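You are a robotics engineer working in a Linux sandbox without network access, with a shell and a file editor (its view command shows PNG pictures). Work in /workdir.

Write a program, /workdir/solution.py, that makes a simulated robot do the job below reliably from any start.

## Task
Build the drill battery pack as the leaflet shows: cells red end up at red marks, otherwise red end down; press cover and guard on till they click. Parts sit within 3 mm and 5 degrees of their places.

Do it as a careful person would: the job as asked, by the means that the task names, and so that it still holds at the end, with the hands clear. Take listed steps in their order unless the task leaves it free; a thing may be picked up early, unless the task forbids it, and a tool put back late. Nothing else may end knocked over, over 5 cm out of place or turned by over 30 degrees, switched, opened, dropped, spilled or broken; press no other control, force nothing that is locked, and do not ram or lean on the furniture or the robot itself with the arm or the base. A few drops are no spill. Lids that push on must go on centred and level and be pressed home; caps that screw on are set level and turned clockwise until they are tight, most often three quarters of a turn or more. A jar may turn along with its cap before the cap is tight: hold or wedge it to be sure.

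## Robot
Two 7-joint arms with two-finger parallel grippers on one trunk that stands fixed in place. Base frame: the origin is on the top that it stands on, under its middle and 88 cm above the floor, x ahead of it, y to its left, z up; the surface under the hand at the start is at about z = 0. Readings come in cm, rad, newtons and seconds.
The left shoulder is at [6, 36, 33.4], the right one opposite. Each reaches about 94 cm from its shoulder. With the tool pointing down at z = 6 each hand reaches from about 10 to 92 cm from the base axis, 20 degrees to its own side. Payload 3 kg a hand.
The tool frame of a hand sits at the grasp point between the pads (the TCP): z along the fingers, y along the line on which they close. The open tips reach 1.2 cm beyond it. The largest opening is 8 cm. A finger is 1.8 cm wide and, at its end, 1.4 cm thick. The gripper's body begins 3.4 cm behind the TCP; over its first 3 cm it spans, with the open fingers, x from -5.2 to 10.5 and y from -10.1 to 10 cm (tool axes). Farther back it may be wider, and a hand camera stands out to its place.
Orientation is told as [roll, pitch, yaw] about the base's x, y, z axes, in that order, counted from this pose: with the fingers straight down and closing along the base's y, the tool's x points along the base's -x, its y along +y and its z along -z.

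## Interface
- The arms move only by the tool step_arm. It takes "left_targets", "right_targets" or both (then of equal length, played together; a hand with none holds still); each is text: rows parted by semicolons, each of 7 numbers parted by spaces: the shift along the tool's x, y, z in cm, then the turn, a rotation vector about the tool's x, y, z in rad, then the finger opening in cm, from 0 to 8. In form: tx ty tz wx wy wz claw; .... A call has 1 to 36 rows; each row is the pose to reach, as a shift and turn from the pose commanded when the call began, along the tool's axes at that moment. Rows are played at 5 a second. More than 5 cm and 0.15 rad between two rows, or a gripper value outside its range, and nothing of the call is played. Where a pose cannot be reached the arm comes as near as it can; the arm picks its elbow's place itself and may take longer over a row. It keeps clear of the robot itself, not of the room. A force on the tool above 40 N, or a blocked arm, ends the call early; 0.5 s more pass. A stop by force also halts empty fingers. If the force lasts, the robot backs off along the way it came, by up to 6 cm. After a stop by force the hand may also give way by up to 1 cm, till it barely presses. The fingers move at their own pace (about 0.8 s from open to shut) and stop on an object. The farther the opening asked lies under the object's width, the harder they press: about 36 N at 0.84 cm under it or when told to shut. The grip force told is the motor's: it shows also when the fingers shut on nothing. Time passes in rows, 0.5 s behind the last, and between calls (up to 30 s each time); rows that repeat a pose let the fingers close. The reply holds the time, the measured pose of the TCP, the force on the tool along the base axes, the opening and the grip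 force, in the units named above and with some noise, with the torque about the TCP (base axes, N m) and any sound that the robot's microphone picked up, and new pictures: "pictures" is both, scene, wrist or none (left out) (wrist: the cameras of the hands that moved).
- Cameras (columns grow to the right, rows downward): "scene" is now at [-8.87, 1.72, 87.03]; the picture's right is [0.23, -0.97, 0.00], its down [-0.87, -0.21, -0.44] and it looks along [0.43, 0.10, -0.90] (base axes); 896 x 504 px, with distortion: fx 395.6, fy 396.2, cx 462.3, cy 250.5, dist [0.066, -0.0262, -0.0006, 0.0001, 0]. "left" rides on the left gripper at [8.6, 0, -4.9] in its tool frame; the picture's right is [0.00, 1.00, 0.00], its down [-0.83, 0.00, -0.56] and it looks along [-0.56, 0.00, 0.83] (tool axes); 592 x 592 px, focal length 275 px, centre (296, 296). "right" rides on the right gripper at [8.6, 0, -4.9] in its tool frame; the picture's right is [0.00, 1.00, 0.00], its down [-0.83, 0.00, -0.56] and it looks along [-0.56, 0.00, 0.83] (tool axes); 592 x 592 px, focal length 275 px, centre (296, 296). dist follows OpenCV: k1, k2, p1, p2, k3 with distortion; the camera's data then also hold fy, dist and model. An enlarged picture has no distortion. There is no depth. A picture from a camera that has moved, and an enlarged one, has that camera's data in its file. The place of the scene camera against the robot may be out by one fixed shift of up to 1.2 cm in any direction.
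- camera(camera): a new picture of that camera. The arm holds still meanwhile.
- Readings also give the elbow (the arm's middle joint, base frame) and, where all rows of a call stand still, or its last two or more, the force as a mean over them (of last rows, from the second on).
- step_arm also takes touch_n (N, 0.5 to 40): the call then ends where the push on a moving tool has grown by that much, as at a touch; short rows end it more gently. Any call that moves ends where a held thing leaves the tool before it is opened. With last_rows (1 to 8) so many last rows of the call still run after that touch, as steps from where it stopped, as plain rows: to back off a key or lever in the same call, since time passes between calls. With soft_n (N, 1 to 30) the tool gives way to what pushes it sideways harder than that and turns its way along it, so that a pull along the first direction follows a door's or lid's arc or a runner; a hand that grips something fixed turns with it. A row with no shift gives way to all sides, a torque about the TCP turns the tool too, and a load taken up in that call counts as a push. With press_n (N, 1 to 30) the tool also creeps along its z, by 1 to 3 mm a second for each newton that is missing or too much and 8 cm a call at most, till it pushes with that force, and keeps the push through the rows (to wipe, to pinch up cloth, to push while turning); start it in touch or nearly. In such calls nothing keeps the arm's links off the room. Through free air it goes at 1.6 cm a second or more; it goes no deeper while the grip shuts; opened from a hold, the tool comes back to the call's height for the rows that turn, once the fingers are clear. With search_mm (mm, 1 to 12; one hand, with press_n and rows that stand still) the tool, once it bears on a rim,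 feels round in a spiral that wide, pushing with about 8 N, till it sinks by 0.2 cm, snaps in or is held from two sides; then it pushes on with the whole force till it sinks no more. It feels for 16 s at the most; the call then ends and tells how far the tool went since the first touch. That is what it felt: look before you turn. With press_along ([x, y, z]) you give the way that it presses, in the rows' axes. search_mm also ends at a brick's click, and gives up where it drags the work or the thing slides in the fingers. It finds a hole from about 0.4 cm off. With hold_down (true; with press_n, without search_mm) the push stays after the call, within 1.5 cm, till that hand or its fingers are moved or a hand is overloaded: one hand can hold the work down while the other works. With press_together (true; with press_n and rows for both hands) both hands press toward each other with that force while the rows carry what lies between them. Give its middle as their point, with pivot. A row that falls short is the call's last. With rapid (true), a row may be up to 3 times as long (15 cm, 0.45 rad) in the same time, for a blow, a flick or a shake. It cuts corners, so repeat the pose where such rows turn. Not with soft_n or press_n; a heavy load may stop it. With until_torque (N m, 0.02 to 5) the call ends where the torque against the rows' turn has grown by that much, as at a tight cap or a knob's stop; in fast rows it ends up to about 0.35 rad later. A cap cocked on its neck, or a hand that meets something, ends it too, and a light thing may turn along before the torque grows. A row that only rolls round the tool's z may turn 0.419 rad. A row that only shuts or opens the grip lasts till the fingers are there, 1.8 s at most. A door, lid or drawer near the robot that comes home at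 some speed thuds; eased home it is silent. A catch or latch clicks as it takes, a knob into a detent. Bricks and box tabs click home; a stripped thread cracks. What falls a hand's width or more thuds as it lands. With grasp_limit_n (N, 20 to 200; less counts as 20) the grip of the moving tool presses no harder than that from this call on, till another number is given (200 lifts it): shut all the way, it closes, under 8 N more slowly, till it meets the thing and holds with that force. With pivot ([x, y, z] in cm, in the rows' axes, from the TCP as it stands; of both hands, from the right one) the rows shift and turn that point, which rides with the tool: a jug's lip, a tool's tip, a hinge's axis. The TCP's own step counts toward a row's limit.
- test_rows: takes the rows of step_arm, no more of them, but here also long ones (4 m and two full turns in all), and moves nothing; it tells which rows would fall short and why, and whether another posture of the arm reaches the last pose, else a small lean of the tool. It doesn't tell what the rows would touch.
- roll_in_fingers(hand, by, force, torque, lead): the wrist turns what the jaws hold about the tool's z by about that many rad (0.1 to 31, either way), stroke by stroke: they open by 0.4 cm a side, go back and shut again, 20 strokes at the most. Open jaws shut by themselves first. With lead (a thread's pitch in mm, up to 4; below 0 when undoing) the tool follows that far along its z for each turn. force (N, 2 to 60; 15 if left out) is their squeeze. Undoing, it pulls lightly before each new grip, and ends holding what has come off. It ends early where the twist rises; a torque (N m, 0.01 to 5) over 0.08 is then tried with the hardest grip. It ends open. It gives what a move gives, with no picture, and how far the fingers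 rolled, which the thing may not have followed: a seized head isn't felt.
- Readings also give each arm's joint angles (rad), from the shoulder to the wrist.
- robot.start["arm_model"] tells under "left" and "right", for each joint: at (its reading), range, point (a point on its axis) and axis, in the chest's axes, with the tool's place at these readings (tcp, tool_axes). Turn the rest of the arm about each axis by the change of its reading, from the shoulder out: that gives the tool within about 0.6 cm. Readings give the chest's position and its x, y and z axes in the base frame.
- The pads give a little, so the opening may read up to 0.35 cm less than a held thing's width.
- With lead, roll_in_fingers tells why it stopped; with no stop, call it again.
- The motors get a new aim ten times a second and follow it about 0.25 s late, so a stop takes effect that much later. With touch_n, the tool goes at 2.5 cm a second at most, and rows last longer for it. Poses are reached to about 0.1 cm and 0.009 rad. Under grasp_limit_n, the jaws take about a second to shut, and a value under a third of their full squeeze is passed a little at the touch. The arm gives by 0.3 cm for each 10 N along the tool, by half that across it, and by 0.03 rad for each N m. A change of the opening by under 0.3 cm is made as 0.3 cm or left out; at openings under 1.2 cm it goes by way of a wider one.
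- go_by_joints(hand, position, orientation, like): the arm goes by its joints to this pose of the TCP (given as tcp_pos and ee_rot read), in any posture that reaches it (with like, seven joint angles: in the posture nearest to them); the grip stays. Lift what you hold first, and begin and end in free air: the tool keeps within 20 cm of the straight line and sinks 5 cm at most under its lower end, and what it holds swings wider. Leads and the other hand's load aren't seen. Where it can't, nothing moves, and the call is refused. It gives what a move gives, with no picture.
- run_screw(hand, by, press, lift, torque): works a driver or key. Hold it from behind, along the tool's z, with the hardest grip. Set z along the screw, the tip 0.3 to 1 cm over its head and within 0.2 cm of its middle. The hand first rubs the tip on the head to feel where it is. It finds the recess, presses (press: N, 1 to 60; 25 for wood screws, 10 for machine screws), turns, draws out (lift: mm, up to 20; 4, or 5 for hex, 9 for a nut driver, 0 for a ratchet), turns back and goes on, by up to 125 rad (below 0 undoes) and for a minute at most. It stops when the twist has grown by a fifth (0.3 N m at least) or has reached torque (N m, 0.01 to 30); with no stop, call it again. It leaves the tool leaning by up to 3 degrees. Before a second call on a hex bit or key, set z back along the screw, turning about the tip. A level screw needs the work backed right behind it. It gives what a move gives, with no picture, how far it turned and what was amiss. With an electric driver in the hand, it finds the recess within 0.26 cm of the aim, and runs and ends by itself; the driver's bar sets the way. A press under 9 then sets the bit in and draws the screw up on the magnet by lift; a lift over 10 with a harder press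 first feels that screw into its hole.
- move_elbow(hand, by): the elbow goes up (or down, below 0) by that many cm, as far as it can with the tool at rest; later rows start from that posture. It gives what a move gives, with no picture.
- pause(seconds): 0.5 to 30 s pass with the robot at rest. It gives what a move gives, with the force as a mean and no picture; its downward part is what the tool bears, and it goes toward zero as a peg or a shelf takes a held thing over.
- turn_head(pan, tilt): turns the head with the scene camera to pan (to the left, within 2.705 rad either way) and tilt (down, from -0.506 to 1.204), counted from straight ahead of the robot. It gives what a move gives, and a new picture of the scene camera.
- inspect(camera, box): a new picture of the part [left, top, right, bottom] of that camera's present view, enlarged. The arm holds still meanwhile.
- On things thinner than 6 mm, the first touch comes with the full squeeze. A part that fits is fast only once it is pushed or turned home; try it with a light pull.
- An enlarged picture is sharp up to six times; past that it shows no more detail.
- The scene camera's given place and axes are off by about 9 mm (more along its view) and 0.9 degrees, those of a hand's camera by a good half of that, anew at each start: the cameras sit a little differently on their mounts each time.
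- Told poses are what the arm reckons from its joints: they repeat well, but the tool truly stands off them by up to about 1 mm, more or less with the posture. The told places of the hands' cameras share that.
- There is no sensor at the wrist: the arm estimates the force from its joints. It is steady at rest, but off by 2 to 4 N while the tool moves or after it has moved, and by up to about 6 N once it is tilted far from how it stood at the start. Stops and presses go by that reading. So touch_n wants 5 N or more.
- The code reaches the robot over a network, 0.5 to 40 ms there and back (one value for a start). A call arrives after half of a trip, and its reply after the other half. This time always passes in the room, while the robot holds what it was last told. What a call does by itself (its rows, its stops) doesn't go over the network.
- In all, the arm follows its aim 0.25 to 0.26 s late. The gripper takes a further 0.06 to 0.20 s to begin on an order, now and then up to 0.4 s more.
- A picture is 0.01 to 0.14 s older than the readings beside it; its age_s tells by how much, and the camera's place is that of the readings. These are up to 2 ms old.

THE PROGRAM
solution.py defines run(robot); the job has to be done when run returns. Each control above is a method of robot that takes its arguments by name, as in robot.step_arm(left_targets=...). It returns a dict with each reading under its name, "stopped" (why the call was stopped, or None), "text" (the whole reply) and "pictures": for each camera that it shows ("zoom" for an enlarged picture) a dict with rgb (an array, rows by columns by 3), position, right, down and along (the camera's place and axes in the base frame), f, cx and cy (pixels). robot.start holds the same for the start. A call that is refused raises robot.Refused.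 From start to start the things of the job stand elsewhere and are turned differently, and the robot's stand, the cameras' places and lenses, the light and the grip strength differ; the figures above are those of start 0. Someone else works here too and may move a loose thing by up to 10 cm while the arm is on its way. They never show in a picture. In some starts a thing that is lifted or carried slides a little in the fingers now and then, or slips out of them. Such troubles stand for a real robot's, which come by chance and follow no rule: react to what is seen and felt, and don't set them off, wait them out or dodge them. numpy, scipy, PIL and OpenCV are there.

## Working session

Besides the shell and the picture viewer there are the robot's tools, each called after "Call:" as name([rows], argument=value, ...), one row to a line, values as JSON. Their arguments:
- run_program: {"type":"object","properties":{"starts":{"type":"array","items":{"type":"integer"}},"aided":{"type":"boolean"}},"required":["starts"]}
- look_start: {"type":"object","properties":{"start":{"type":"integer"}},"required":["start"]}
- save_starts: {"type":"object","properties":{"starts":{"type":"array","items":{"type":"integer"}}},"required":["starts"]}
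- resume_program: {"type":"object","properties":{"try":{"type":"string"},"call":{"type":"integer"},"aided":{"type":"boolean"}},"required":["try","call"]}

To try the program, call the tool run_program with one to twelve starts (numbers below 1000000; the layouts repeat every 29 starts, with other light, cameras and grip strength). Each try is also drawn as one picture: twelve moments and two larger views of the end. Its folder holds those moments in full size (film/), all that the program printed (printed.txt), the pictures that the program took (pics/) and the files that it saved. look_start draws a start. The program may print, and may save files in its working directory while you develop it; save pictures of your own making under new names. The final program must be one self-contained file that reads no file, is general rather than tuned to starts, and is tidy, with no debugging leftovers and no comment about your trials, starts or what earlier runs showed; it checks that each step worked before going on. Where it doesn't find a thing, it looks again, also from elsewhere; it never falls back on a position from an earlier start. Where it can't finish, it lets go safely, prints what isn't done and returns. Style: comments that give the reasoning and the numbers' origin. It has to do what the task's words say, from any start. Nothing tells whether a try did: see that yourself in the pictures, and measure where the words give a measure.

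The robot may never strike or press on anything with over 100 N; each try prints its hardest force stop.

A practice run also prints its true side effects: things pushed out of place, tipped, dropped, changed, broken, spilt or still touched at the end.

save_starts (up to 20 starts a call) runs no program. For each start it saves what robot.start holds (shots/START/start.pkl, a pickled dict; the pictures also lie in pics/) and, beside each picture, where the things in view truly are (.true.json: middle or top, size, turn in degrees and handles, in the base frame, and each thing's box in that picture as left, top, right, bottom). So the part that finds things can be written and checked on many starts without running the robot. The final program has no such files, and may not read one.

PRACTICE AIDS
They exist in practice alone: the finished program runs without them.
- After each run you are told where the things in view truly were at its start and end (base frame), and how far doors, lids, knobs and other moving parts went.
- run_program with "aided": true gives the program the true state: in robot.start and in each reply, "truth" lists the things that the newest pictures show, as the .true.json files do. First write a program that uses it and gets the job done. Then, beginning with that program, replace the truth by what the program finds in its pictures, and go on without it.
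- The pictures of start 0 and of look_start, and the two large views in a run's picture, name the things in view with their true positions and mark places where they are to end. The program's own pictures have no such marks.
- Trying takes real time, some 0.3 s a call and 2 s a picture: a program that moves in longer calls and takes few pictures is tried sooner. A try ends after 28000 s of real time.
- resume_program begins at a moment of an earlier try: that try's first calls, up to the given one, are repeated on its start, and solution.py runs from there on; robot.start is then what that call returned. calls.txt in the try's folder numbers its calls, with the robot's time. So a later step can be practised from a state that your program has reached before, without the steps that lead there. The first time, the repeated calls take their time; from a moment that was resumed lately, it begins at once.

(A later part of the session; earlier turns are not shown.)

```bash
cd /workdir && cat src/a_base.py src/e_plan.py
```

```text
"""Build the drill battery pack: back row, front row, link plate, cover, guard.

Lengths are in cm and angles in rad; a pose is a 4 x 4 matrix in the base frame.
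All measuring is done with the hand cameras, which are first calibrated on the case.
"""
from collections import namedtuple
from copy import copy
from functools import lru_cache
from itertools import product

import cv2
import numpy as np
from scipy import ndimage
from scipy.optimize import least_squares
from scipy.spatial import cKDTree
from scipy.spatial.transform import Rotation

PI = np.pi

# Sizes of the parts, measured by fitting outlines to calibrated pictures. "Half" sizes run from
# the middle. A part's frame lies in the middle of its underside, with x along its length and
# pointing to the end with the tower. The case's frame lies in its top face, the cell's in its
# middle with z pointing to the red end.
BOARD_TOP = 0.9                     # the job board's thickness; the bench is z = 0
CASE_TOP, CASE_HALF = 3.3, (8.2, 3.8)
PITCH, ROW, POCKET_HALF = 2.64, 2.07, 1.17
MARK_HALF = (1.14, 0.863)           # a red and a white mark together
PIN_X, PIN_TOP = 7.1, 3.3
CELL_R, CELL_HALF, BEVEL = 1.1, 2.15, 0.1
BAND, CONTACT_R = 1.29, (0.88, 0.45)  # where the red starts; the contacts on the green and the red end
PLATE_HALF, PLATE_THICK = (7.7, 3.4), 0.3
TOWER_X, TOWER_HALF, TOWER_TOP = 2.6, (1.3, 1.1), 4.5
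COVER_HALF, COVER_TOP = (8.55, 4.15), 5.0
CHIMNEY_HALF, CHIMNEY_BORE, CHIMNEY_TOP = (1.7, 1.5), (1.4, 1.2), 7.2
GUARD_HALF, GUARD_TOP = (1.7, 1.5), 1.5

# Each part as upright prisms: middle (x), half size, corner radius, bottom, top, colour.
SHAPES = {
    'cell': [(0, (CELL_R, CELL_R), CELL_R, -CELL_HALF, CELL_HALF, 'cell')],
    'plate': [(0, PLATE_HALF, 0.43, 0, PLATE_THICK, 'blue'),
              (TOWER_X, TOWER_HALF, 0.05, PLATE_THICK, TOWER_TOP, 'dark')],
    'cover': [(0, COVER_HALF, 0.52, 0, COVER_TOP, 'red'),
              (TOWER_X, CHIMNEY_HALF, 0.05, COVER_TOP, CHIMNEY_TOP, 'red')],
    'guard': [(0, GUARD_HALF, 0.28, 0, GUARD_TOP, 'yellow')],
    'case': [(0, (8.5, 4.1), 0.4, -2.4, -1.1, 'dark'), (0, CASE_HALF, 0.4, -1.1, 0, 'dark')]
            + [(x, (0.3, 0.3), 0.3, 0, PIN_TOP, 'dark') for x in (-PIN_X, PIN_X)],
}
# The fittings in the case's frame: x range, y range and top above the bench.
BOARD = ((-34.5, 34.5), (-7.1, 15.2), BOARD_TOP)
TRAY = ((-33.8, -9.0), (2.6, 12.8), 1.45)
JIG = ((-9.9, 9.9), (-5.4, 5.4), 2.1)
CASE = ((-8.2, 8.2), (-3.8, 3.8), CASE_TOP)

# The hand, from the robot's data sheet.
TIP = 1.2                           # the fingertips reach this far beyond the TCP
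DOWN = np.diag([-1.0, 1.0, -1.0])   # the tool's axes at roll, pitch, yaw = 0
CAMERA_PLACE = np.array([8.6, 0.0, -4.9])
CAMERA_AXES = Rotation.from_matrix([[0, -0.8267, -0.5627], [1, 0, 0], [0, -0.5627, 0.8267]]).as_matrix()


class Trouble(Exception):
    """A step did not work out; the text says which."""


# ---------------------------------------------------------------- geometry

def pose(place=(0, 0, 0), axes=np.eye(3)):
    result = np.eye(4)
    result[:3, :3], result[:3, 3] = axes, place
    return result


def shift(x=0.0, y=0.0, z=0.0):
    return pose((x, y, z))


def turn(x=0.0, y=0.0, z=0.0):
    return pose(axes=Rotation.from_rotvec([x, y, z]).as_matrix())


def step(six):
    """The pose made of a shift and a rotation vector."""
    return pose(six[:3], cv2.Rodrigues(np.array(six[3:6], float))[0])


def between(start, end):
    """The shift and rotation vector from one pose to another, along the first one's axes."""
    change = inverse(start) @ end
    return np.r_[change[:3, 3], Rotation.from_matrix(change[:3, :3]).as_rotvec()]


def spun(frame, count):
    return [frame @ turn(z=2 * PI * k / count) for k in range(count)]


def inverse(frame):
    return pose(-frame[:3, :3].T @ frame[:3, 3], frame[:3, :3].T)


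def apply(frame, points):
    return np.asarray(points, float) @ frame[:3, :3].T + frame[:3, 3]


def apply_all(frames, points):
    return points @ frames[:, :3, :3].transpose(0, 2, 1) + frames[:, None, :3, 3]


def unit(vector):
    return vector / np.maximum(np.linalg.norm(vector, axis=-1, keepdims=True), 1e-9)


def length(vector):
    return float(np.linalg.norm(vector))


def heading(frame):
    return float(np.arctan2(frame[1, 0], frame[0, 0]))


def tool_pose(place, yaw=0.0, pitch=0.0):
    return shift(*place) @ turn(z=yaw) @ turn(y=pitch) @ pose(axes=DOWN)


def at_height(frame, z):
    return shift(z=z - frame[2, 3]) @ frame


def block(xs, ys, zs, gap=0.6):
    """Points that fill the box with these ranges, no farther apart than gap."""
    axes = [np.linspace(low, high, int(np.ceil(abs(high - low) / gap)) + 1) for low, high in (xs, ys, zs)]
    return np.stack(np.meshgrid(*axes, indexing='ij'), -1).reshape(-1, 3)



# ---------------------------------------------------------------- planning

# A way to hold a part: its pose in the tool frame, its width between the pads, how much wider the
# fingers open to take it, and a cost.
Hold = namedtuple('Hold', 'frame width gap cost')
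Hold.opening = property(lambda hold: min(hold.width + hold.gap, 8))
# A pose of one arm for taking or leaving a part.
Stand = namedtuple('Stand', 'cost arm hold tool joints')
NOWHERE = Stand(np.inf, None, None, None, None)
# Which part to move, and the stands at which that begins and ends.
Route = namedtuple('Route', 'cost part pick place')

# Room for the fingertips along a cell: half its length, and less than stands out of a pocket.
CELL_GRIP = 2.2
# Gaps. With the narrow one a finger fits between the two rows of cells, the loose one spans the
# guard's diagonal, and the full one opens the hand all the way.
NARROW, WIDE, LOOSE, FULL = 0.6, 1.4, 2.6, 8
PITCHES = (0, 0.25, -0.25, -0.35, 0.45, -0.45, -0.53, 0.65, 0.75)
# Costs for keeping none, one, two, ... of the chart's margins.
FINGER_COSTS = np.array([np.inf, 1.5, 0.6, 0.1, 0, 0])
HAND_COSTS = np.array([np.inf, 8, 3, 1, 0.3, 0])
HANDOVER_COST, DETOUR_COST, WORST_COST = 2.5, 3, 30
# A finger that pushes a part starts this far short of it, and moves it by once or twice the width
# of the box on the hand's back.
RUN_UP, SHOVES = 0.5, (3.5, 7.0)


def tip_depth(pitch):
    """How far the fingertips' lowest edge lies under the TCP, with 0.25 to spare."""
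    return TIP * np.cos(pitch) + 0.9 * abs(np.sin(pitch)) + 0.25


def cell_hold(red_free, lean=0.0, offset=0.0, grip=CELL_GRIP):
    """A cell held by one end; the other end leans this far from the tool's z, away from the camera."""
    frame = turn(y=-lean) @ shift(offset, 0, CELL_HALF - grip + tip_depth(lean)) @ turn(x=0 if red_free else PI)
    return Hold(frame, 2 * CELL_R, WIDE, 0.0)


def box_of(guard):
    """The guard as a box on whichever face it lies: its middle in its own frame, z turned up, and its half size."""
    axes = max((turn(x=x * PI / 2, y=y * PI / 2) for x, y in ((0, 0), (2, 0), (1, 0), (-1, 0), (0, 1), (0, -1))),
               key=lambda axes: (guard.frame @ axes)[2, 2])
    return middle('guard') @ axes, abs(axes[:3, :3].T) @ (*GUARD_HALF, GUARD_TOP / 2)


def box_hold(box, half, quarter, pitch=0.0, rise=0.0, back=0.0):
    """A box held from above, 2 deep at most. The grip may be higher, or set back to where the hand leans."""
    place = back * np.sign(pitch), 0, max(half[2] - 2, tip_depth(pitch) - half[2]) + rise
    return Hold(inverse(box @ turn(z=quarter * PI / 2) @ tool_pose(place, 0, pitch)), 2 * half[1 - quarter % 2], WIDE,
                4 * pitch ** 2 + 4 * rise + 2.5 * back)


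def holds(part):
    """The ways to hold a part as it lies. Leaning gains reach and room; a deep grip outlasts a slide."""
    if part.kind == 'cell' and part.upright:
        ways = [cell_hold(part.frame[2, 2] < 0, lean)._replace(cost=4 * lean ** 2 + 2 * (lean < 0))
                for lean in (0, 0.25, -0.2, 0.45, -0.45, 0.65)]
    elif part.kind == 'cell':
        pitches, grips = (0, 0.15, 0.25, 0.32, 0.36, 0.4, 0.44, 0.6, 0.8), (2.6, CELL_GRIP, 1.9, 1.6)
        ways = [cell_hold(red_free, PI / 2 - pitch, tip_depth(pitch) - CELL_R + rise, grip)
                ._replace(cost=2 * pitch ** 2 + 4 * rise + 2 * abs(CELL_GRIP - grip))
                for pitch, rise, grip, red_free in product(pitches, (0, 0.3, 0.5), grips, (False, True))]
    elif part.kind == 'guard':
        box, half = box_of(part)                        # on its side it is taken high, to be set down foot first
        ways = [box_hold(box, half, quarter, pitch, rise + 1.5 * (half[2] - GUARD_TOP / 2), back)
                for pitch, rise, back, quarter in product(PITCHES, (0, 0.35, 0.6), (0, 0.8, 1.5), range(4))
                if pitch or not back]
    else:
        x, half, _, low, high, _ = SHAPES[part.kind][-1]    # the tower or the chimney
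        ways = [box_hold(shift(x, 0, (low + high) / 2), (*half, (high - low) / 2), quarter, pitch)
                for pitch, quarter in product(PITCHES, range(4))]
    sweepable = part.kind == 'guard' or part.kind == 'cell' and not part.upright
    extra = {NARROW: 3, LOOSE: 3, FULL: 4} if sweepable else {NARROW: 3}
    return ways + [way._replace(gap=gap, cost=way.cost + cost) for gap, cost in extra.items() for way in ways]


def alike(part, hold):
    """The poses as which a part can be taken from above with this hold, and their costs.

    A cell looks the same in many. And fingers that are wide apart may come down askew or off to
    one side, where the hand has more room, since they turn and sweep a light part as they close.
    """
    ways = [(part.frame, 0)]
    if part.kind == 'cell' and part.upright:
        ways = [(frame, 0) for frame in spun(part.frame, 24)]
    elif part.kind == 'cell':
        level = part.frame @ turn(z=np.arctan2(-part.frame[2, 1], -part.frame[2, 0]))   # its x points down
        yaws = {LOOSE: (0.2, -0.2, 0.4, -0.4), FULL: (0, 0.08, -0.08, 0.16, -0.16)}.get(hold.gap, (0,))
        ways = [(level @ turn(x=yaw) @ turn(z=roll), 6 * yaw ** 2) for yaw in yaws for roll in (0, 0.08, -0.08)]
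    elif part.kind == 'guard' and hold.gap >= LOOSE:    # far askew, it would jam on two corners and spring out later
        box = box_of(part)[0]
        now = part.frame @ box
        may_tip = hold.gap == FULL and now[2, 2] < 0.99     # it leans on an edge, and is swept
        ways = [(shift(*now[:3, 3]) @ turn(z=heading(now) + yaw) @ inverse(box), 24 * yaw ** 2 + 4 * may_tip)
                for yaw in np.linspace(-0.6, 0.6, 13)]
    if hold.gap == FULL:
        aside = ((hold.opening - hold.width) / 2 - RUN_UP) * hold.frame[1, :3]          # along the tool's y
        ways = [(frame @ shift(*share * aside), cost) for frame, cost in ways for share in (0.6, -0.6, 1, -1)]
    return zip(*ways)


def catches_more(scene, part, hold, frames):
    """For each of a part's frames, whether the closing fingers would catch a neighbour as well."""
    near = [apply(other.frame, skin(other.kind, 0.8)) for other in scene.parts
            if other is not part and length(other.frame[:2, 3] - part.frame[:2, 3]) < 16]
    if hold.gap < LOOSE or not near:
        return False
    points = apply_all(hold.frame @ np.linalg.inv(frames), np.concatenate(near))
    return (abs(points) < (1, hold.opening / 2, TIP)).all(-1).any(-1)


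def stand_costs(tools, opening, chart):
    """The costs of poses of the tool for coming close to things."""
    return (FINGER_COSTS[chart.room(apply_all(tools, finger_points(opening)), 0)]
            + HAND_COSTS[chart.room(apply_all(tools, HAND_POINTS))])


def headroom(points, height, chart):
    """How many of the chart's margins stay clear straight above these points, from a height on."""
    return chart.room(np.maximum(points, (-np.inf, -np.inf, height)), 0)


def sidestep(tool, hold, kind, chart):
    """The level shift that takes a part, just raised, from under whatever hangs over it or the shut fingers."""
    load, hand = apply(tool @ hold.frame, skin(kind, 0.8)), apply(tool, HAND_POINTS)
    held = np.r_[load, apply(tool, finger_points(hold.width))]
    best, most = np.zeros(3), (headroom(held, load[:, 2].max(), chart), np.inf)
    for distance, way in product((1.2, 2.4, 3.6), spun(np.eye(4), 16)) if most[0] < 3 else ():
        move = distance * way[:3, 0]
        rooms = chart.room(held + move, 0), chart.room(hand + np.linspace(0, move, 7)[1:, None], 0).min()
        if (min(rooms), max(rooms)) > most:
            best, most = move, (min(rooms), max(rooms))
    return best


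def best_stand(arm, hold, frames, opening, chart, limit=WORST_COST, avoid=(), extras=0):
    """The cheapest clear and reachable pose with the held part at one of the frames, which may cost extras.

    Room is quick to look up and postures are slow to find, so the search goes in the order of
    room and ends where no later pose can gain 0.4 on the best one.
    """
    tools = np.reshape(frames, (-1, 4, 4)) @ inverse(hold.frame)
    span = np.linalg.norm(apply_all(tools, arm.flange[None])[:, 0] - arm.pivots[0], axis=1)
    possible = (span < 86) & (tools[:, 2, 2] < 0.9)     # stretched out, the arm spans 86 to its flange
    tools, span = tools[possible], span[possible]
    if not len(tools):
        return NOWHERE
    costs = (stand_costs(tools, opening, chart) + arm.crowding(tools)
             + np.broadcast_to(extras, possible.shape)[possible]
             + 4 * np.maximum(tools[:, 2, 2], 0)                                # pointing up, the wrist hangs low
             + 0.1 * (1 - tools[:, :3, 0] @ arm.aim[:3, 0]))                    # a short turn is quicker
    for side, tried in avoid:                           # after a failure, another turn of the hand, then the other arm
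        if side == arm.side:
            costs += 5 * (np.linalg.norm((tools - tried) * (5, 5, 5, 1), axis=(1, 2)) < 2.5)
            costs += 2 * (np.linalg.norm(tools[:, :3, 3] - tried[:3, 3], axis=1) < 4)
    best = NOWHERE
    for k in np.argsort(costs + 0.01 * abs(span - 50)):
        if costs[k] + 0.4 > min(best.cost, limit):
            break
        strain, joints = arm.descent(tools[k], chart, min(best.cost, limit) - costs[k])
        if joints is not None:
            best = Stand(costs[k] + strain, arm, hold, tools[k], joints)
    return best


def bare_stand(arms, tools, opening, chart, avoid=()):
    """The cheapest of these poses for either empty hand."""
    return min((best_stand(arm, Hold(np.eye(4), opening, 0, 0), tools, opening, chart, avoid=avoid) for arm in arms),
               key=lambda stand: stand.cost)


def free_end(kind, hold):
    """1 if a held part's z points away from the hand, else -1."""
    return np.sign(hold.frame[:3, 2] @ (hold.frame @ middle(kind))[:3, 3])


def other_end(kind, hold):
    """How the second hand holds a part that it has taken by the free end.

    On the guard it has the other two sides. On a cell 0.4 is left between the hands' fingertips.
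    """
    if kind == 'guard':
        return box_hold(middle(kind), (*GUARD_HALF, GUARD_TOP / 2), int(abs(hold.frame[1, 1]) > 0.7))
    way = free_end(kind, hold)
    tips = way * apply(inverse(hold.frame), [(-0.9, 0, TIP), (0.9, 0, TIP)])[:, 2]
    return cell_hold(way < 0, grip=min(CELL_GRIP, CELL_HALF - tips.max() - 0.15))


def best_route(arms, scene, parts, goals, avoid, limit=WORST_COST, exact=True):
    """The cheapest route of one of the parts to one of the goals, or None.

    If the two stands are of different arms, the part changes hands in between, which turns it over.
    """
    chart, best, places = Chart(scene), None, {}

    def place_for(arm, hold):
        key = arm.side, hold.frame.round(3).tobytes()
        if key not in places:
            places[key] = best_stand(arm, hold, goals, hold.width + NARROW / 2, chart)
        return places[key]

    def serves(part, hold):
        # The guard is too small to show its lean in the fingers, so for the pack it is taken level, square and centred.
        return not exact or part.kind != 'guard' or (part.frame[2, 2] > 0.997 and hold.gap < LOOSE
                                                     and length(inverse(hold.frame)[:2, 3]) < 0.1)

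    def changes_hands(part):
        return (False, True) if part.kind == 'cell' else (part.kind == 'guard' and part.frame[2, 2] < -0.7,)

    parts = sorted(parts, key=lambda part: length(part.frame[:2, 3] - scene.case[:2, 3]))
    options = [(hold.cost + HANDOVER_COST * (giver is not taker), part, hold, giver, taker)
               for part in parts for hold in holds(part) for giver, taker in product(arms, arms)
               if serves(part, hold) and (giver is not taker) in changes_hands(part)]
    for cost, part, hold, giver, taker in sorted(options, key=lambda option: option[0]):
        if cost + 0.4 > limit:
            break
        place = place_for(taker, hold if giver is taker else other_end(part.kind, hold))
        cost += place.cost
        if cost + 0.4 < limit:
            frames, extras = alike(part, hold)
            extras = np.where(catches_more(scene, part, hold, frames), np.inf, extras)
            pick = best_stand(giver, hold, frames, hold.opening, chart, limit - cost, avoid, extras)
            if pick.arm:
                limit = cost + pick.cost
                best = Route(limit, part, pick, place)
    return best


def shoves(arms, scene, part, avoid):
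    """The stands from which one finger of the open hand can push a part aside, each with the way it goes.

    The hand is then off to one side, and higher than in a grip, the more so as it rolls onto that
    finger. So it keeps clear of what hangs over the part.
    """
    if part.kind in ('plate', 'cover') or part.kind == 'cell' and part.upright:
        return []
    chart, found = Chart(scene, [part]), []
    centre = (part.frame @ middle(part.kind))[:3, 3]
    for way in spun(shift(*centre) @ turn(z=heading(scene.case)), 12):      # the push goes along its y
        body = apply(inverse(way) @ part.frame, skin(part.kind, 0.8))
        # The fingertip's lowest corner pushes, best low down and at the part's middle. A finger's
        # face lies 4 from the hand's middle, and its back 5.4.
        options = list(product((0, 0.8, -0.8), (-0.5, -0.15, 0.2), ((4, 0), (4, 0.3), (-5.4, 0)), (0, PI), PITCHES))
        tools = np.array([way @ shift(x, body[:, 1].min() - RUN_UP, z) @ turn(x=roll)
                          @ tool_pose((0, face, 0), yaw, pitch) @ shift(0.9 * np.sign(pitch), 0, -TIP)
                          for x, z, (face, roll), yaw, pitch in options])
        costs, worst = np.array([0.5 * abs(x) + z + 0.5 + 2 * roll for x, z, (_, roll), _, _ in options]), 0
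        for distance in np.arange(0, RUN_UP + max(SHOVES) + 0.1, 0.5):
            moved = shift(*distance * way[:3, 1])
            worst = np.maximum(worst, stand_costs(moved @ tools, 8, chart))
            if distance - RUN_UP in SHOVES and chart.room(apply(moved @ way, 0.5 * body), 0):   # room for the part too
                least = (costs + worst).min()
                stand = bare_stand(arms, tools[costs + worst < least + 0.5], 8, chart, avoid)
                if stand.arm:
                    found.append((stand._replace(cost=max(stand.cost, least)), (distance - RUN_UP) * way[:3, 1]))
    return found


def meetings(giver, taker, chart):
    """Pairs of stands, the easiest first, at which the taker has the free end of the giver's load."""
    hold = other_end(giver.load.kind, giver.hold)
    body = cKDTree(apply(inverse(giver.hold.frame), HAND_POINTS))
    rolls = [roll for roll in (0, PI)                   # the hands stay 1.5 cm apart
             if body.query(apply(turn(z=roll) @ inverse(hold.frame), HAND_POINTS))[0].min() > 1.5]
    # The free end points across to the taker's side, midway between the two arms.
    across = np.sign(taker.pivots[0, 1]) * free_end(giver.load.kind, giver.hold)
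    found = []
    for slope, slant, (x, z) in product((0, 0.5, -0.5), (0, 0.5, -0.5), ((38, 30), (34, 32))):
        if sum(give.cost + take.cost < 2.5 for give, take in found) > 3:
            break
        for frame in spun(shift(x, 0, z) @ turn(z=slant) @ turn(x=slope - across * PI / 2), 8):
            give = best_stand(giver, giver.hold, [frame], 4, chart, 5)
            if give.arm:
                take = best_stand(taker, hold, [frame @ turn(z=roll) for roll in rolls], 4, chart, 5)
                if take.arm:
                    found.append((give, take))
    return sorted(found, key=lambda pair: pair[0].cost + pair[1].cost)


def free_spots(arms, scene, part, anyhow=False):
    """Poses for a part on level wood, where a hand can take it again: fit for use, or else anyhow."""
    chart = Chart(scene, [part])
    grid = apply(at_height(scene.case, 0), block((-40, 44), (-6, 22), (0, 0), 1.5))
    axes = turn(z=heading(scene.case))
    half = np.add(SHAPES[part.kind][0][1], 0.5 if part.kind in ('plate', 'cover') else 1.3)
    plan = grid[:, None] + apply(axes, block((-half[0], half[0]), (-half[1], half[1]), (0.3, 0.3), 0.8))
    on_board = scene.inside(BOARD, plan)
    grid[:, 2] = BOARD_TOP * on_board.any(1)
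    plan[..., 2] += grid[:, 2:]
    grid = grid[(chart.room(plan, 0) > 1) & (on_board.all(1) == on_board.any(1))]
    turns = [np.array([shift(*spot) for spot in grid]) @ way @ tool_pose((0, 0, tip_depth(0))) for way in spun(axes, 4)]
    costs = np.minimum([stand_costs(tools, 5, chart) + np.min([arm.crowding(tools) for arm in arms], 0)
                        for tools in turns], 3)
    # The best turn of the hand counts most. Among equal spots, the one midway between the arms wins.
    costs = 3 * costs.min(0) + costs.sum(0) + np.linalg.norm(grid[:, :2] - (36, 5), axis=1) / 15
    spots = []
    for spot in grid[np.argsort(costs)]:
        if len(spots) < 4 and all(length(spot - other) > 5 for other in spots):
            spots.append(spot)
    rests = [turn()]
    if part.kind == 'cell':
        rests += [turn(x=PI)] + [turn(y=PI / 2)] * anyhow
    elif part.kind == 'guard' and abs(part.frame[2, 2]) < 0.7:  # from its side it is stood on one edge, and falls flat
        rests = [way @ turn(x=0.6) @ inverse(way) for way in spun(turn(), 4)]
    elif part.kind == 'guard' and anyhow:
        rests += [turn(x=PI)]
    rests = [shift(z=-apply(rest, skin(part.kind, 0.8))[:, 2].min()) @ rest for rest in rests]
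    return [frame @ rest for spot in spots for rest in rests
            for frame in spun(shift(*spot) @ axes, 12 if part.kind in ('cell', 'guard') else 2)]
```

```bash
cd /workdir && sed -n 1,360p src/f_job.py
```

```text
# ---------------------------------------------------------------- the job

# Heights of the parts' frames in the finished pack, over the case's top face.
SEATS = {'cell': 0.15, 'plate': 2.3, 'cover': -1.1, 'guard': 6.1}
# How far over its seat a part is measured in the hand: clear of the pack even if it has slid and tipped.
HOVERS = {'cell': 6, 'plate': 5, 'cover': 11, 'guard': 3}
# A part that stops higher than this over its seat has caught on a rim.
CAUGHT = {'cell': 0.5, 'plate': 0.35, 'cover': 0.9, 'guard': 0.9}
TOUCH = 8                           # N; the force reading wanders by up to 4 N while the tool moves
CLEAR = 16                          # at this height the hand is over all parts, and still under the shoulders

# Where the hands look from: x and y from the case's middle, z, yaw, pitch. Close-ups of the case
# from three sides calibrate the camera; wide views from both long sides of the board show the parts,
# and slanting ones from its two ends show how high the things behind it are.
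FIRST_LOOKS = {'left': [(38, 19, 28, 0, 0.4), (38, 5, 34, 0, 0.4), (38, 32, 38, 0, 0.4)],
               'right': [(36, 2, 30, 0, 0.3), (36, -15, 34, 0, 0.3), (36, 20, 34, 0, 0.3)]}
CLOSE_UPS = {'left': [(9, -5, 17, 0, 0.5), (6, -6, 20, -PI / 2, 0), (7, -3, 20, -PI, 0)],
             'right': [(6, -7, 14, 0, 0.6), (3.6, 0.4, 16, PI / 2, 0), (-0.8, 0, 16, PI, 0)]}
WIDE_VIEWS = {'left': [(13, 24, 34, -PI, 0.1), (10, 34, 38, -0.7 * PI, 0.2), (8, 28, 36, 0, 0.4), (1, 27, 46, 0, 0.45)],
              'right': [(13, 13, 30, PI, 0.1), (11.5, -5, 30, PI, 0), (10, -26, 30, 0.8 * PI, 0), (0, -22, 38, 0, 0.45),
                        (-2, 8, 38, 0, 0.45)]}
TOP_VIEW = (6, 0, 20, 0, 0.6)       # at this pitch the camera looks straight down


class Lost(Trouble):
    """A part is not where it was thought to be."""


class Job:
    def __init__(self, robot):
        self.robot = robot
        self.arms = self.right, self.left = Arm(robot, 'right'), Arm(robot, 'left')
        self.scene, self.red_up = None, {}              # red_up tells each pocket's mark, by (column, row)
        self.avoid = []                                 # the stands at which something went wrong
        self.unclicked = []                             # parts that are in place but have not clicked

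    def other(self, arm):
        return self.left if arm is self.right else self.right

    # -- getting about

    def glide(self, arm, *goals, **options):
        arrived = arm.glide(*goals, **options)
        self.check_load(arm)
        return arrived

    def check_load(self, arm):
        if arm.load and arm.opening < arm.hold.width - 0.7:
            part, arm.load = arm.load, None
            raise Lost(f'the {part.kind} slipped out of the {arm.side} hand')

    def outfit(self, arm):
        """Points on a hand and on its load, which may have slid, in the tool frame."""
        if not arm.load:
            return np.r_[HAND_POINTS, finger_points(arm.grip)]
        load = apply(arm.hold.frame, skin(arm.load.kind, 0.8))
        return np.r_[HAND_POINTS, finger_points(arm.hold.width), load + (0, 0, 1.5)]

    def way_up(self, arm, height):
        """The poses by which a hand gets to a height: up over the parts, away from the bases, and on."""
        low, porch = max(arm.aim[2, 3], CLEAR), arm.porch(arm.aim)
        return at_height(arm.aim, low), at_height(porch, low), at_height(porch, max(low, height))

    def swing_over(self, arm, goal, joints=None):
        """Lifts the hand and swings it above the goal at the lowest clear height; returns whether there is one."""
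        other, points = self.other(arm), self.outfit(arm)
        chart = Chart(self.scene, [arm.load, other.load]) if self.scene else None
        beside = cKDTree(apply(other.tool, self.outfit(other)))

        def clear(first, last, needed):
            path = np.linspace(first, last, 3 + int(14 * abs(last - first).max()))
            tools = arm.forward(path)[0]
            swept = apply_all(tools, points)
            under_way = np.linalg.norm(tools[:, None, :2, 3] - tools[[0, -1], :2, 3], axis=2).min(1) > 12
            if chart:
                links = arm.link_points(path)
                if needed < 4:                          # at a pinch only the machines count, not all that is unseen
                    links[links[..., 0] < FAR_SIDE - 10, 2] = np.inf
                free = chart.room(links) > 0            # the links may start too near to something, but must leave it
                if chart.room(swept).min() < needed or not free[free.argmax():].all():
                    return False
            return (not (swept[under_way, :, 0] > FAR_SIDE).any()
                    and beside.query(swept.reshape(-1, 3), distance_upper_bound=2)[0].min() > 2)

        refused, low, porch = set(), max(goal[2, 3], CLEAR), arm.porch(goal)
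        for needed, height in product((4, 2), (CLEAR, 22, 30, 40)):
            way, end = self.way_up(arm, height), at_height(porch, max(low, height))
            rising = length(way[-1] - arm.aim) > 0.3
            first, last = arm.posture(way[-1], arm.joints) if rising else arm.joints, arm.posture(end, joints)
            if first is None or last is None or height in refused or not clear(first, last, needed):
                continue
            if rising and not arm.can_glide(*way):
                continue
            arm.parked = False
            if rising and not self.glide(arm, *way, pace=4):
                raise Trouble(f'the {arm.side} hand was stopped on its way up')
            if not clear(arm.joints, last, needed):     # the arm has chosen another posture than was foreseen
                continue
            arrived = arm.swing(end, last)
            self.check_load(arm)
            if arrived and length(porch - goal) > 0.3:
                arrived = self.glide(arm, at_height(porch, low), at_height(goal, low))
            if arrived:
                return True
            if arrived is not None:
                raise (Lost if arm.reply['stopped'] else Trouble)(f'the {arm.side} hand did not get where it was sent')
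            refused.add(height)
        return False

    def slant_up(self, arm):
        """Rises aslant, in the clearest direction, where the robot's own body bars the way straight up."""
        if not self.scene or arm.can_glide(*self.way_up(arm, 30)):
            return
        chart, points = Chart(self.scene, [arm.load]), self.outfit(arm)
        ends = [shift(*6 * way[:2, 0], rise) @ arm.aim for rise in (8, 3) for way in spun(np.eye(4), 8)]
        rooms = [chart.room(apply_all(np.linspace(arm.aim, end, 9)[1:], points), 0).min() for end in ends]
        for room, end in sorted(zip(rooms, ends), key=lambda pair: -pair[0]):
            if room and arm.can_glide(end, at_height(end, max(30, end[2, 3]))):
                self.glide(arm, end, pace=1, touch_n=TOUCH)
                return

    def detours(self, arm, goal, joints):
        """Takes the hand, step by step, to places from which a swing to the goal may be clear.

        Where one swing would go too wide, it does its turning close to the robot, and it comes and goes to
        places near the machines from the front.
        """
        hub = 34, 0.45 * arm.pivots[0, 1], 38
        before, after = ([(pose((36, tool[1, 3], 30), tool[:3, :3]), posture)] * int(tool[0, 3] > 40)
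                         for tool, posture in ((arm.aim, arm.joints), (goal, joints)))
        for stop in (*before, (pose(hub, arm.aim[:3, :3]), arm.joints), (pose(hub, goal[:3, :3]), joints),
                     *after, (pose(hub, DOWN), None)):
            yield self.swing_over(arm, *stop)
        self.slant_up(arm)                              # a straight line stays narrow, and ends in a better place
        yield self.glide(arm, *self.way_up(arm, 30), pose(hub, arm.aim[:3, :3]))
        yield arm.untwist()

    def travel(self, arm, goal, joints=None):
        """Brings the hand above the goal."""
        if not (self.swing_over(arm, goal, joints)
                or any(self.swing_over(arm, goal, joints) for _ in self.detours(arm, goal, joints))):
            raise Trouble(f'the {arm.side} hand has no clear way')

    def park(self, arm):
        """Takes an arm high up and out to its own side."""
        if not arm.parked:
            self.travel(arm, tool_pose((28, 1.55 * arm.pivots[0, 1], 48)))
            arm.parked = True

    def bring(self, stand, rise=0):
        """Brings a hand above its stand, by this much at least, with the other one out of the way."""
        self.park(self.other(stand.arm))
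        self.travel(stand.arm, shift(z=rise) @ stand.tool, stand.joints)

    # -- looking

    def visit(self, arm, spot, origin, lift=0):
        """Goes to a looking place; returns whether it could."""
        x, y, z, yaw, pitch = spot
        self.park(self.other(arm))
        try:
            self.travel(arm, tool_pose((origin[0] + x, origin[1] + y, z + lift), yaw, pitch))
        except Trouble:
            return False
        return True

    def calibrate(self, arm, lift):
        """Finds the case, and from it the camera's mount and white balance. Returns the wide views taken.

        The close-ups give the mount's place. Its roll shows best in the wide views, which lie far apart.
        """
        for spot in FIRST_LOOKS[arm.side]:
            if arm.case is None and self.visit(arm, spot, (0, 0), lift):
                first = arm.look()
                arm.case = find_case(first, (spot[0] - 6, spot[1]), 30)
        if arm.case is None:
            raise Trouble('the case is nowhere to be seen')
        sightings, misses = [], []

        def sight(view):
            rough = find_case(view, arm.case[:2, 3], 10)
            if rough is not None:
                seen, share = fit_part([view], 'case', rough, [1, 1, 1, 0.1, 0.1, 0.1], (0.5, 0.25, 0.12, 0.08))
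                if share > 0.7:
                    sightings.append((view, inverse(view.frame) @ seen))
                    arm.case, miss = calibrate(arm.camera, sightings)
                    misses.append(miss)
            return view

        sight(first)
        close = [sight(arm.look(apply(arm.case, block((-9, 9), (-5, 5), (0, 0), 20))))
                 for spot in CLOSE_UPS[arm.side] if self.visit(arm, spot, arm.case[:2, 3], lift)]
        wide = [first] + [sight(view) for view in self.look_around(arm, lift)]
        if len(close) < 2 or len(sightings) < 4 or misses[-1] > 0.12:
            raise Trouble(f'the {arm.side} camera could not be calibrated')
        colours = mark_colours(close, arm.case)
        self.red_up = {pocket: green < 0.6 * red for pocket, (red, green, _) in colours.items()}
        white = np.median([colour for pocket, colour in colours.items() if not self.red_up[pocket]], axis=0)
        arm.camera.balance = np.float32(white.mean() / white)
        return wide

    def look_around(self, arm, lift):
        return [arm.look() for spot in WIDE_VIEWS[arm.side] if self.visit(arm, spot, arm.case[:2, 3], lift)]

    def survey(self, lift):
        """The first look at everything. The start pictures count too."""
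        for arm in self.arms:
            arm.case, arm.camera = None, Camera()
        views = [arm.view(self.robot.start['pictures'][arm.side]) for arm in self.arms
                 if length(arm.tool[:3, 3] - self.robot.start[arm.side + '_tcp_pos']) < 0.01]
        for arm in self.arms:                           # straight back, away from the machines
            if arm.aim[0, 3] > 40:
                arm.glide(shift(x=38 - arm.aim[0, 3]) @ arm.aim, pace=4)
        for arm in (self.left, self.right):
            views += self.calibrate(arm, lift)
        self.scene = Scene(self.right.case)
        self.find_parts(views, [])

    def find_parts(self, views, known):
        """Finds the loose parts anew, other than the known ones; returns whether none is missing."""
        scene = self.scene
        scene.parts = list(known)
        for kind, count in COUNTS.items():
            scene.find(views, kind, count - sum(part.kind == kind for part in [*scene.packed.values(), *known]))
        scene.carve(views)
        return len(scene.parts) + len(scene.packed) == sum(COUNTS.values())

    def check_cells(self):
        """Sees from above which pockets are filled rightly, and returns the cells that are upside down."""
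        arm, wrong = self.right, []
        if not self.visit(arm, TOP_VIEW, arm.case[:2, 3]):
            raise Trouble('the case cannot be looked into')
        views = [arm.look(apply(arm.case, block((-9, 9), (-5, 5), (0, 3), 20)))]
        for pocket, red_up in self.red_up.items():
            seat = self.seats(pocket)[0]
            upright = shift(*seat[:3, 3])
            # Each end shows its colour in a ring round its contact. Blur takes up to half of the thin green one.
            green, red = (shown(views, apply(upright, ring((radius + CELL_R) / 2, CELL_HALF)), colour) > 0.3
                          for radius, colour in zip(CONTACT_R, ('green', 'red')))
            contact = apply(upright, ring(0.25, CELL_HALF))
            if (red or green) and shown(views, contact, 'grey') - shown(views, contact, 'dark') < 0.5:
                continue                                # a dropped cell lies across the pocket and hides it
            self.scene.packed.pop(pocket, None)
            if red if red_up else green:
                self.scene.packed[pocket] = Part('cell', seat)
            elif red or green:
                wrong.append(Part('cell', seat @ turn(x=PI)))
        return wrong

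    def look_again(self, failures):
        """A new survey, a little higher each time. The second arm joins in if a part is missing or trouble lasts."""
        wrong = [] if 'plate' in self.scene.packed else self.check_cells()
        views = []
        for arm in self.arms:
            views += self.look_around(arm, 2 * (failures - 1))
            if self.find_parts(views, wrong) and failures < 2:
                break

    def look_down_on(self, part):
        """Looks at a part from high above it, which shows best how much room there is round it."""
        x, y = part.frame[:2, 3]
        eyes = spun(shift(min(x, FAR_SIDE - 8), y, 44) @ turn(x=PI), 8)
        tools = eyes @ inverse(pose(CAMERA_PLACE, CAMERA_AXES))
        tools = tools[apply_all(tools, HAND_TOP)[:, 0, 0] < FAR_SIDE - 10]      # the wrist stays off the machines
        stand = bare_stand(self.arms, tools, 8, Chart(self.scene))
        if stand.arm:
            self.bring(stand)
            self.scene.carve([stand.arm.look()])

    def find_held(self, viewer, holder):
        """Measures where the holder's part sits in its fingers, for it may have slid and tipped.

        Returns whether the part could be made out.
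        """
        kind, tool, held = holder.load.kind, holder.tool, holder.hold.frame
        points = apply(tool @ held, skin(kind, 0.8))
        view = viewer.look(np.r_[points + 1, points - (1, 1, 2)])
        reaches, axes = (0.6, 0.3, 0.15, 0.08), tool[:3, :3]
        if kind == 'guard':
            # It is too small to show how far it has tipped, so it only passes if it has not moved.
            # From so near, glare and shade may spoil its colour, so it may pass by its edges alone.
            spread = [0.15, 0.05, 0.15, 0.005, 0.01, 0.005]
            best = max((fit_part([view], kind, tool @ held, spread, reaches[1:], axes, coloured=coloured)
                        for coloured in (True, False)), key=lambda each: each[1])
            found = best[1] > (0.8 if viewer is holder else 0.5)        # from the other hand, a finger hides one side
        else:
            # Pads that hold it well leave it free only to move along their faces. Mostly it has not moved at all.
            spread = [0.5, 0.08, 0.5, 0.01, 0.2, 0.01]
            fits = [fit_part([view], kind, tool @ held, spread, reaches[first:], axes) for first in (2, 0)]
            best = fits[int(fits[1][1] > fits[0][1] + 0.02)]
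            for sag, across, pivot, along in product((0, 0.15, -0.15), (0, 0.7, -0.7), (0, 0.25, -0.25), (0, 0.7, 1.4)):
                if best[1] < 0.75:
                    guess = tool @ turn(x=sag, y=pivot) @ shift(across, 0, along) @ held
                    fit = fit_part([view], kind, guess, [0.5, 0.3, 0.5, 0.1, 0.2, 0.03], reaches, axes)
                    best = max(best, fit, key=lambda each: each[1])
            found = best[1] > 0.5
        frame = best[0]
        if kind == 'cell':                              # blur thickens so slim a thing: it looks up to 2.5 % nearer
            ray = (frame - view.frame)[:3, 3]
            nearer = (tool @ held - frame)[:3, 3] @ ray / (ray @ ray)
            frame = shift(*ray * np.clip(nearer, 0, 0.025)) @ frame
        if found:
            holder.hold = holder.hold._replace(frame=inverse(tool) @ frame)
        return found

    # -- taking and leaving

    def reach(self, part, stand):
        """Looks at a part from just above, in case it has been moved, and brings the fingers down beside it.

        Returns the hold that they will have.
        """
        arm, hold = stand.arm, stand.hold
        self.bring(stand, 6)
        arm.grip = hold.opening
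        if not arm.glide(shift(z=6) @ stand.tool, hold=1):
            raise Trouble(f'the {arm.side} hand did not get above the {part.kind}')
        view = arm.look()
        frame, share = self.scene.refit(view, part)
        if share < 0.5 or length(frame[:3, 3] - part.frame[:3, 3]) > 1.5:
            raise Lost(f'the {part.kind} is not where it was')
        exact = frame @ inverse(part.frame) @ stand.tool
        back = (stand.tool - exact)[:3, 3]              # where room is tight, the pads may be up to 0.4 off instead
        part.frame = frame
        self.scene.carve([view])
        chart = Chart(self.scene)
        for slack in np.linspace(0, back * min(1, 0.4 / max(length(back), 0.01)), 4):
            stand = best_stand(arm, hold, [shift(*slack) @ exact @ hold.frame], arm.grip, chart)
            if stand.arm:
                break
        if not stand.arm or not arm.can_glide(shift(z=5) @ stand.tool, stand.tool):
            raise Trouble(f'there is no room to take the {part.kind} this way')
        if not arm.glide(shift(z=5) @ stand.tool, stand.tool, pace=1, hold=1, touch_n=TOUCH):
            raise Lost(f'the {arm.side} hand touched something on its way to the {part.kind}')
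        x, _, z = between(stand.tool, exact)[:3]        # along y the fingers bring it to the middle
        return hold._replace(frame=shift(x, 0, z) @ hold.frame)

    def shove(self, part, stand, move):
        """Pushes a part aside, slowly so that it does not roll on."""
        arm = stand.arm
        self.avoid.append((arm.side, stand.tool))
        self.reach(part, stand)
        start, way = arm.aim, unit(move)
        arm.glide(shift(*move + way * RUN_UP) @ start, pace=0.25, hold=1, touch_n=TOUCH)
        part.frame = shift(*way * max((arm.tool - start)[:3, 3] @ way - RUN_UP, 0)) @ part.frame
        if not arm.glide(shift(*-way) @ arm.aim, shift(*-way) @ shift(z=6) @ arm.aim, pace=1):
            raise Lost(f'the {arm.side} hand did not get clear of the {part.kind}')
        self.avoid.pop()

    def grasp(self, arm, part, hold):
        arm.set_grip(0)
        over = 0.2                                      # the pads give, so the opening reads low rather than high
        if part.kind == 'guard' and hold.gap >= LOOSE:  # it may stay askew, up to its diagonal, and slip square later
            hold, over = hold._replace(width=2 * min(GUARD_HALF)), 1.6
        elif part.kind == 'guard' and abs(arm.opening - hold.width) > 0.22:
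            # Its sides differ by only 0.4, so the fingers tell better than a picture which they have.
            hold = hold._replace(frame=hold.frame @ turn(z=PI / 2), width=2 * sum(GUARD_HALF) - hold.width)
        if not -0.4 < arm.opening - hold.width < over:
```

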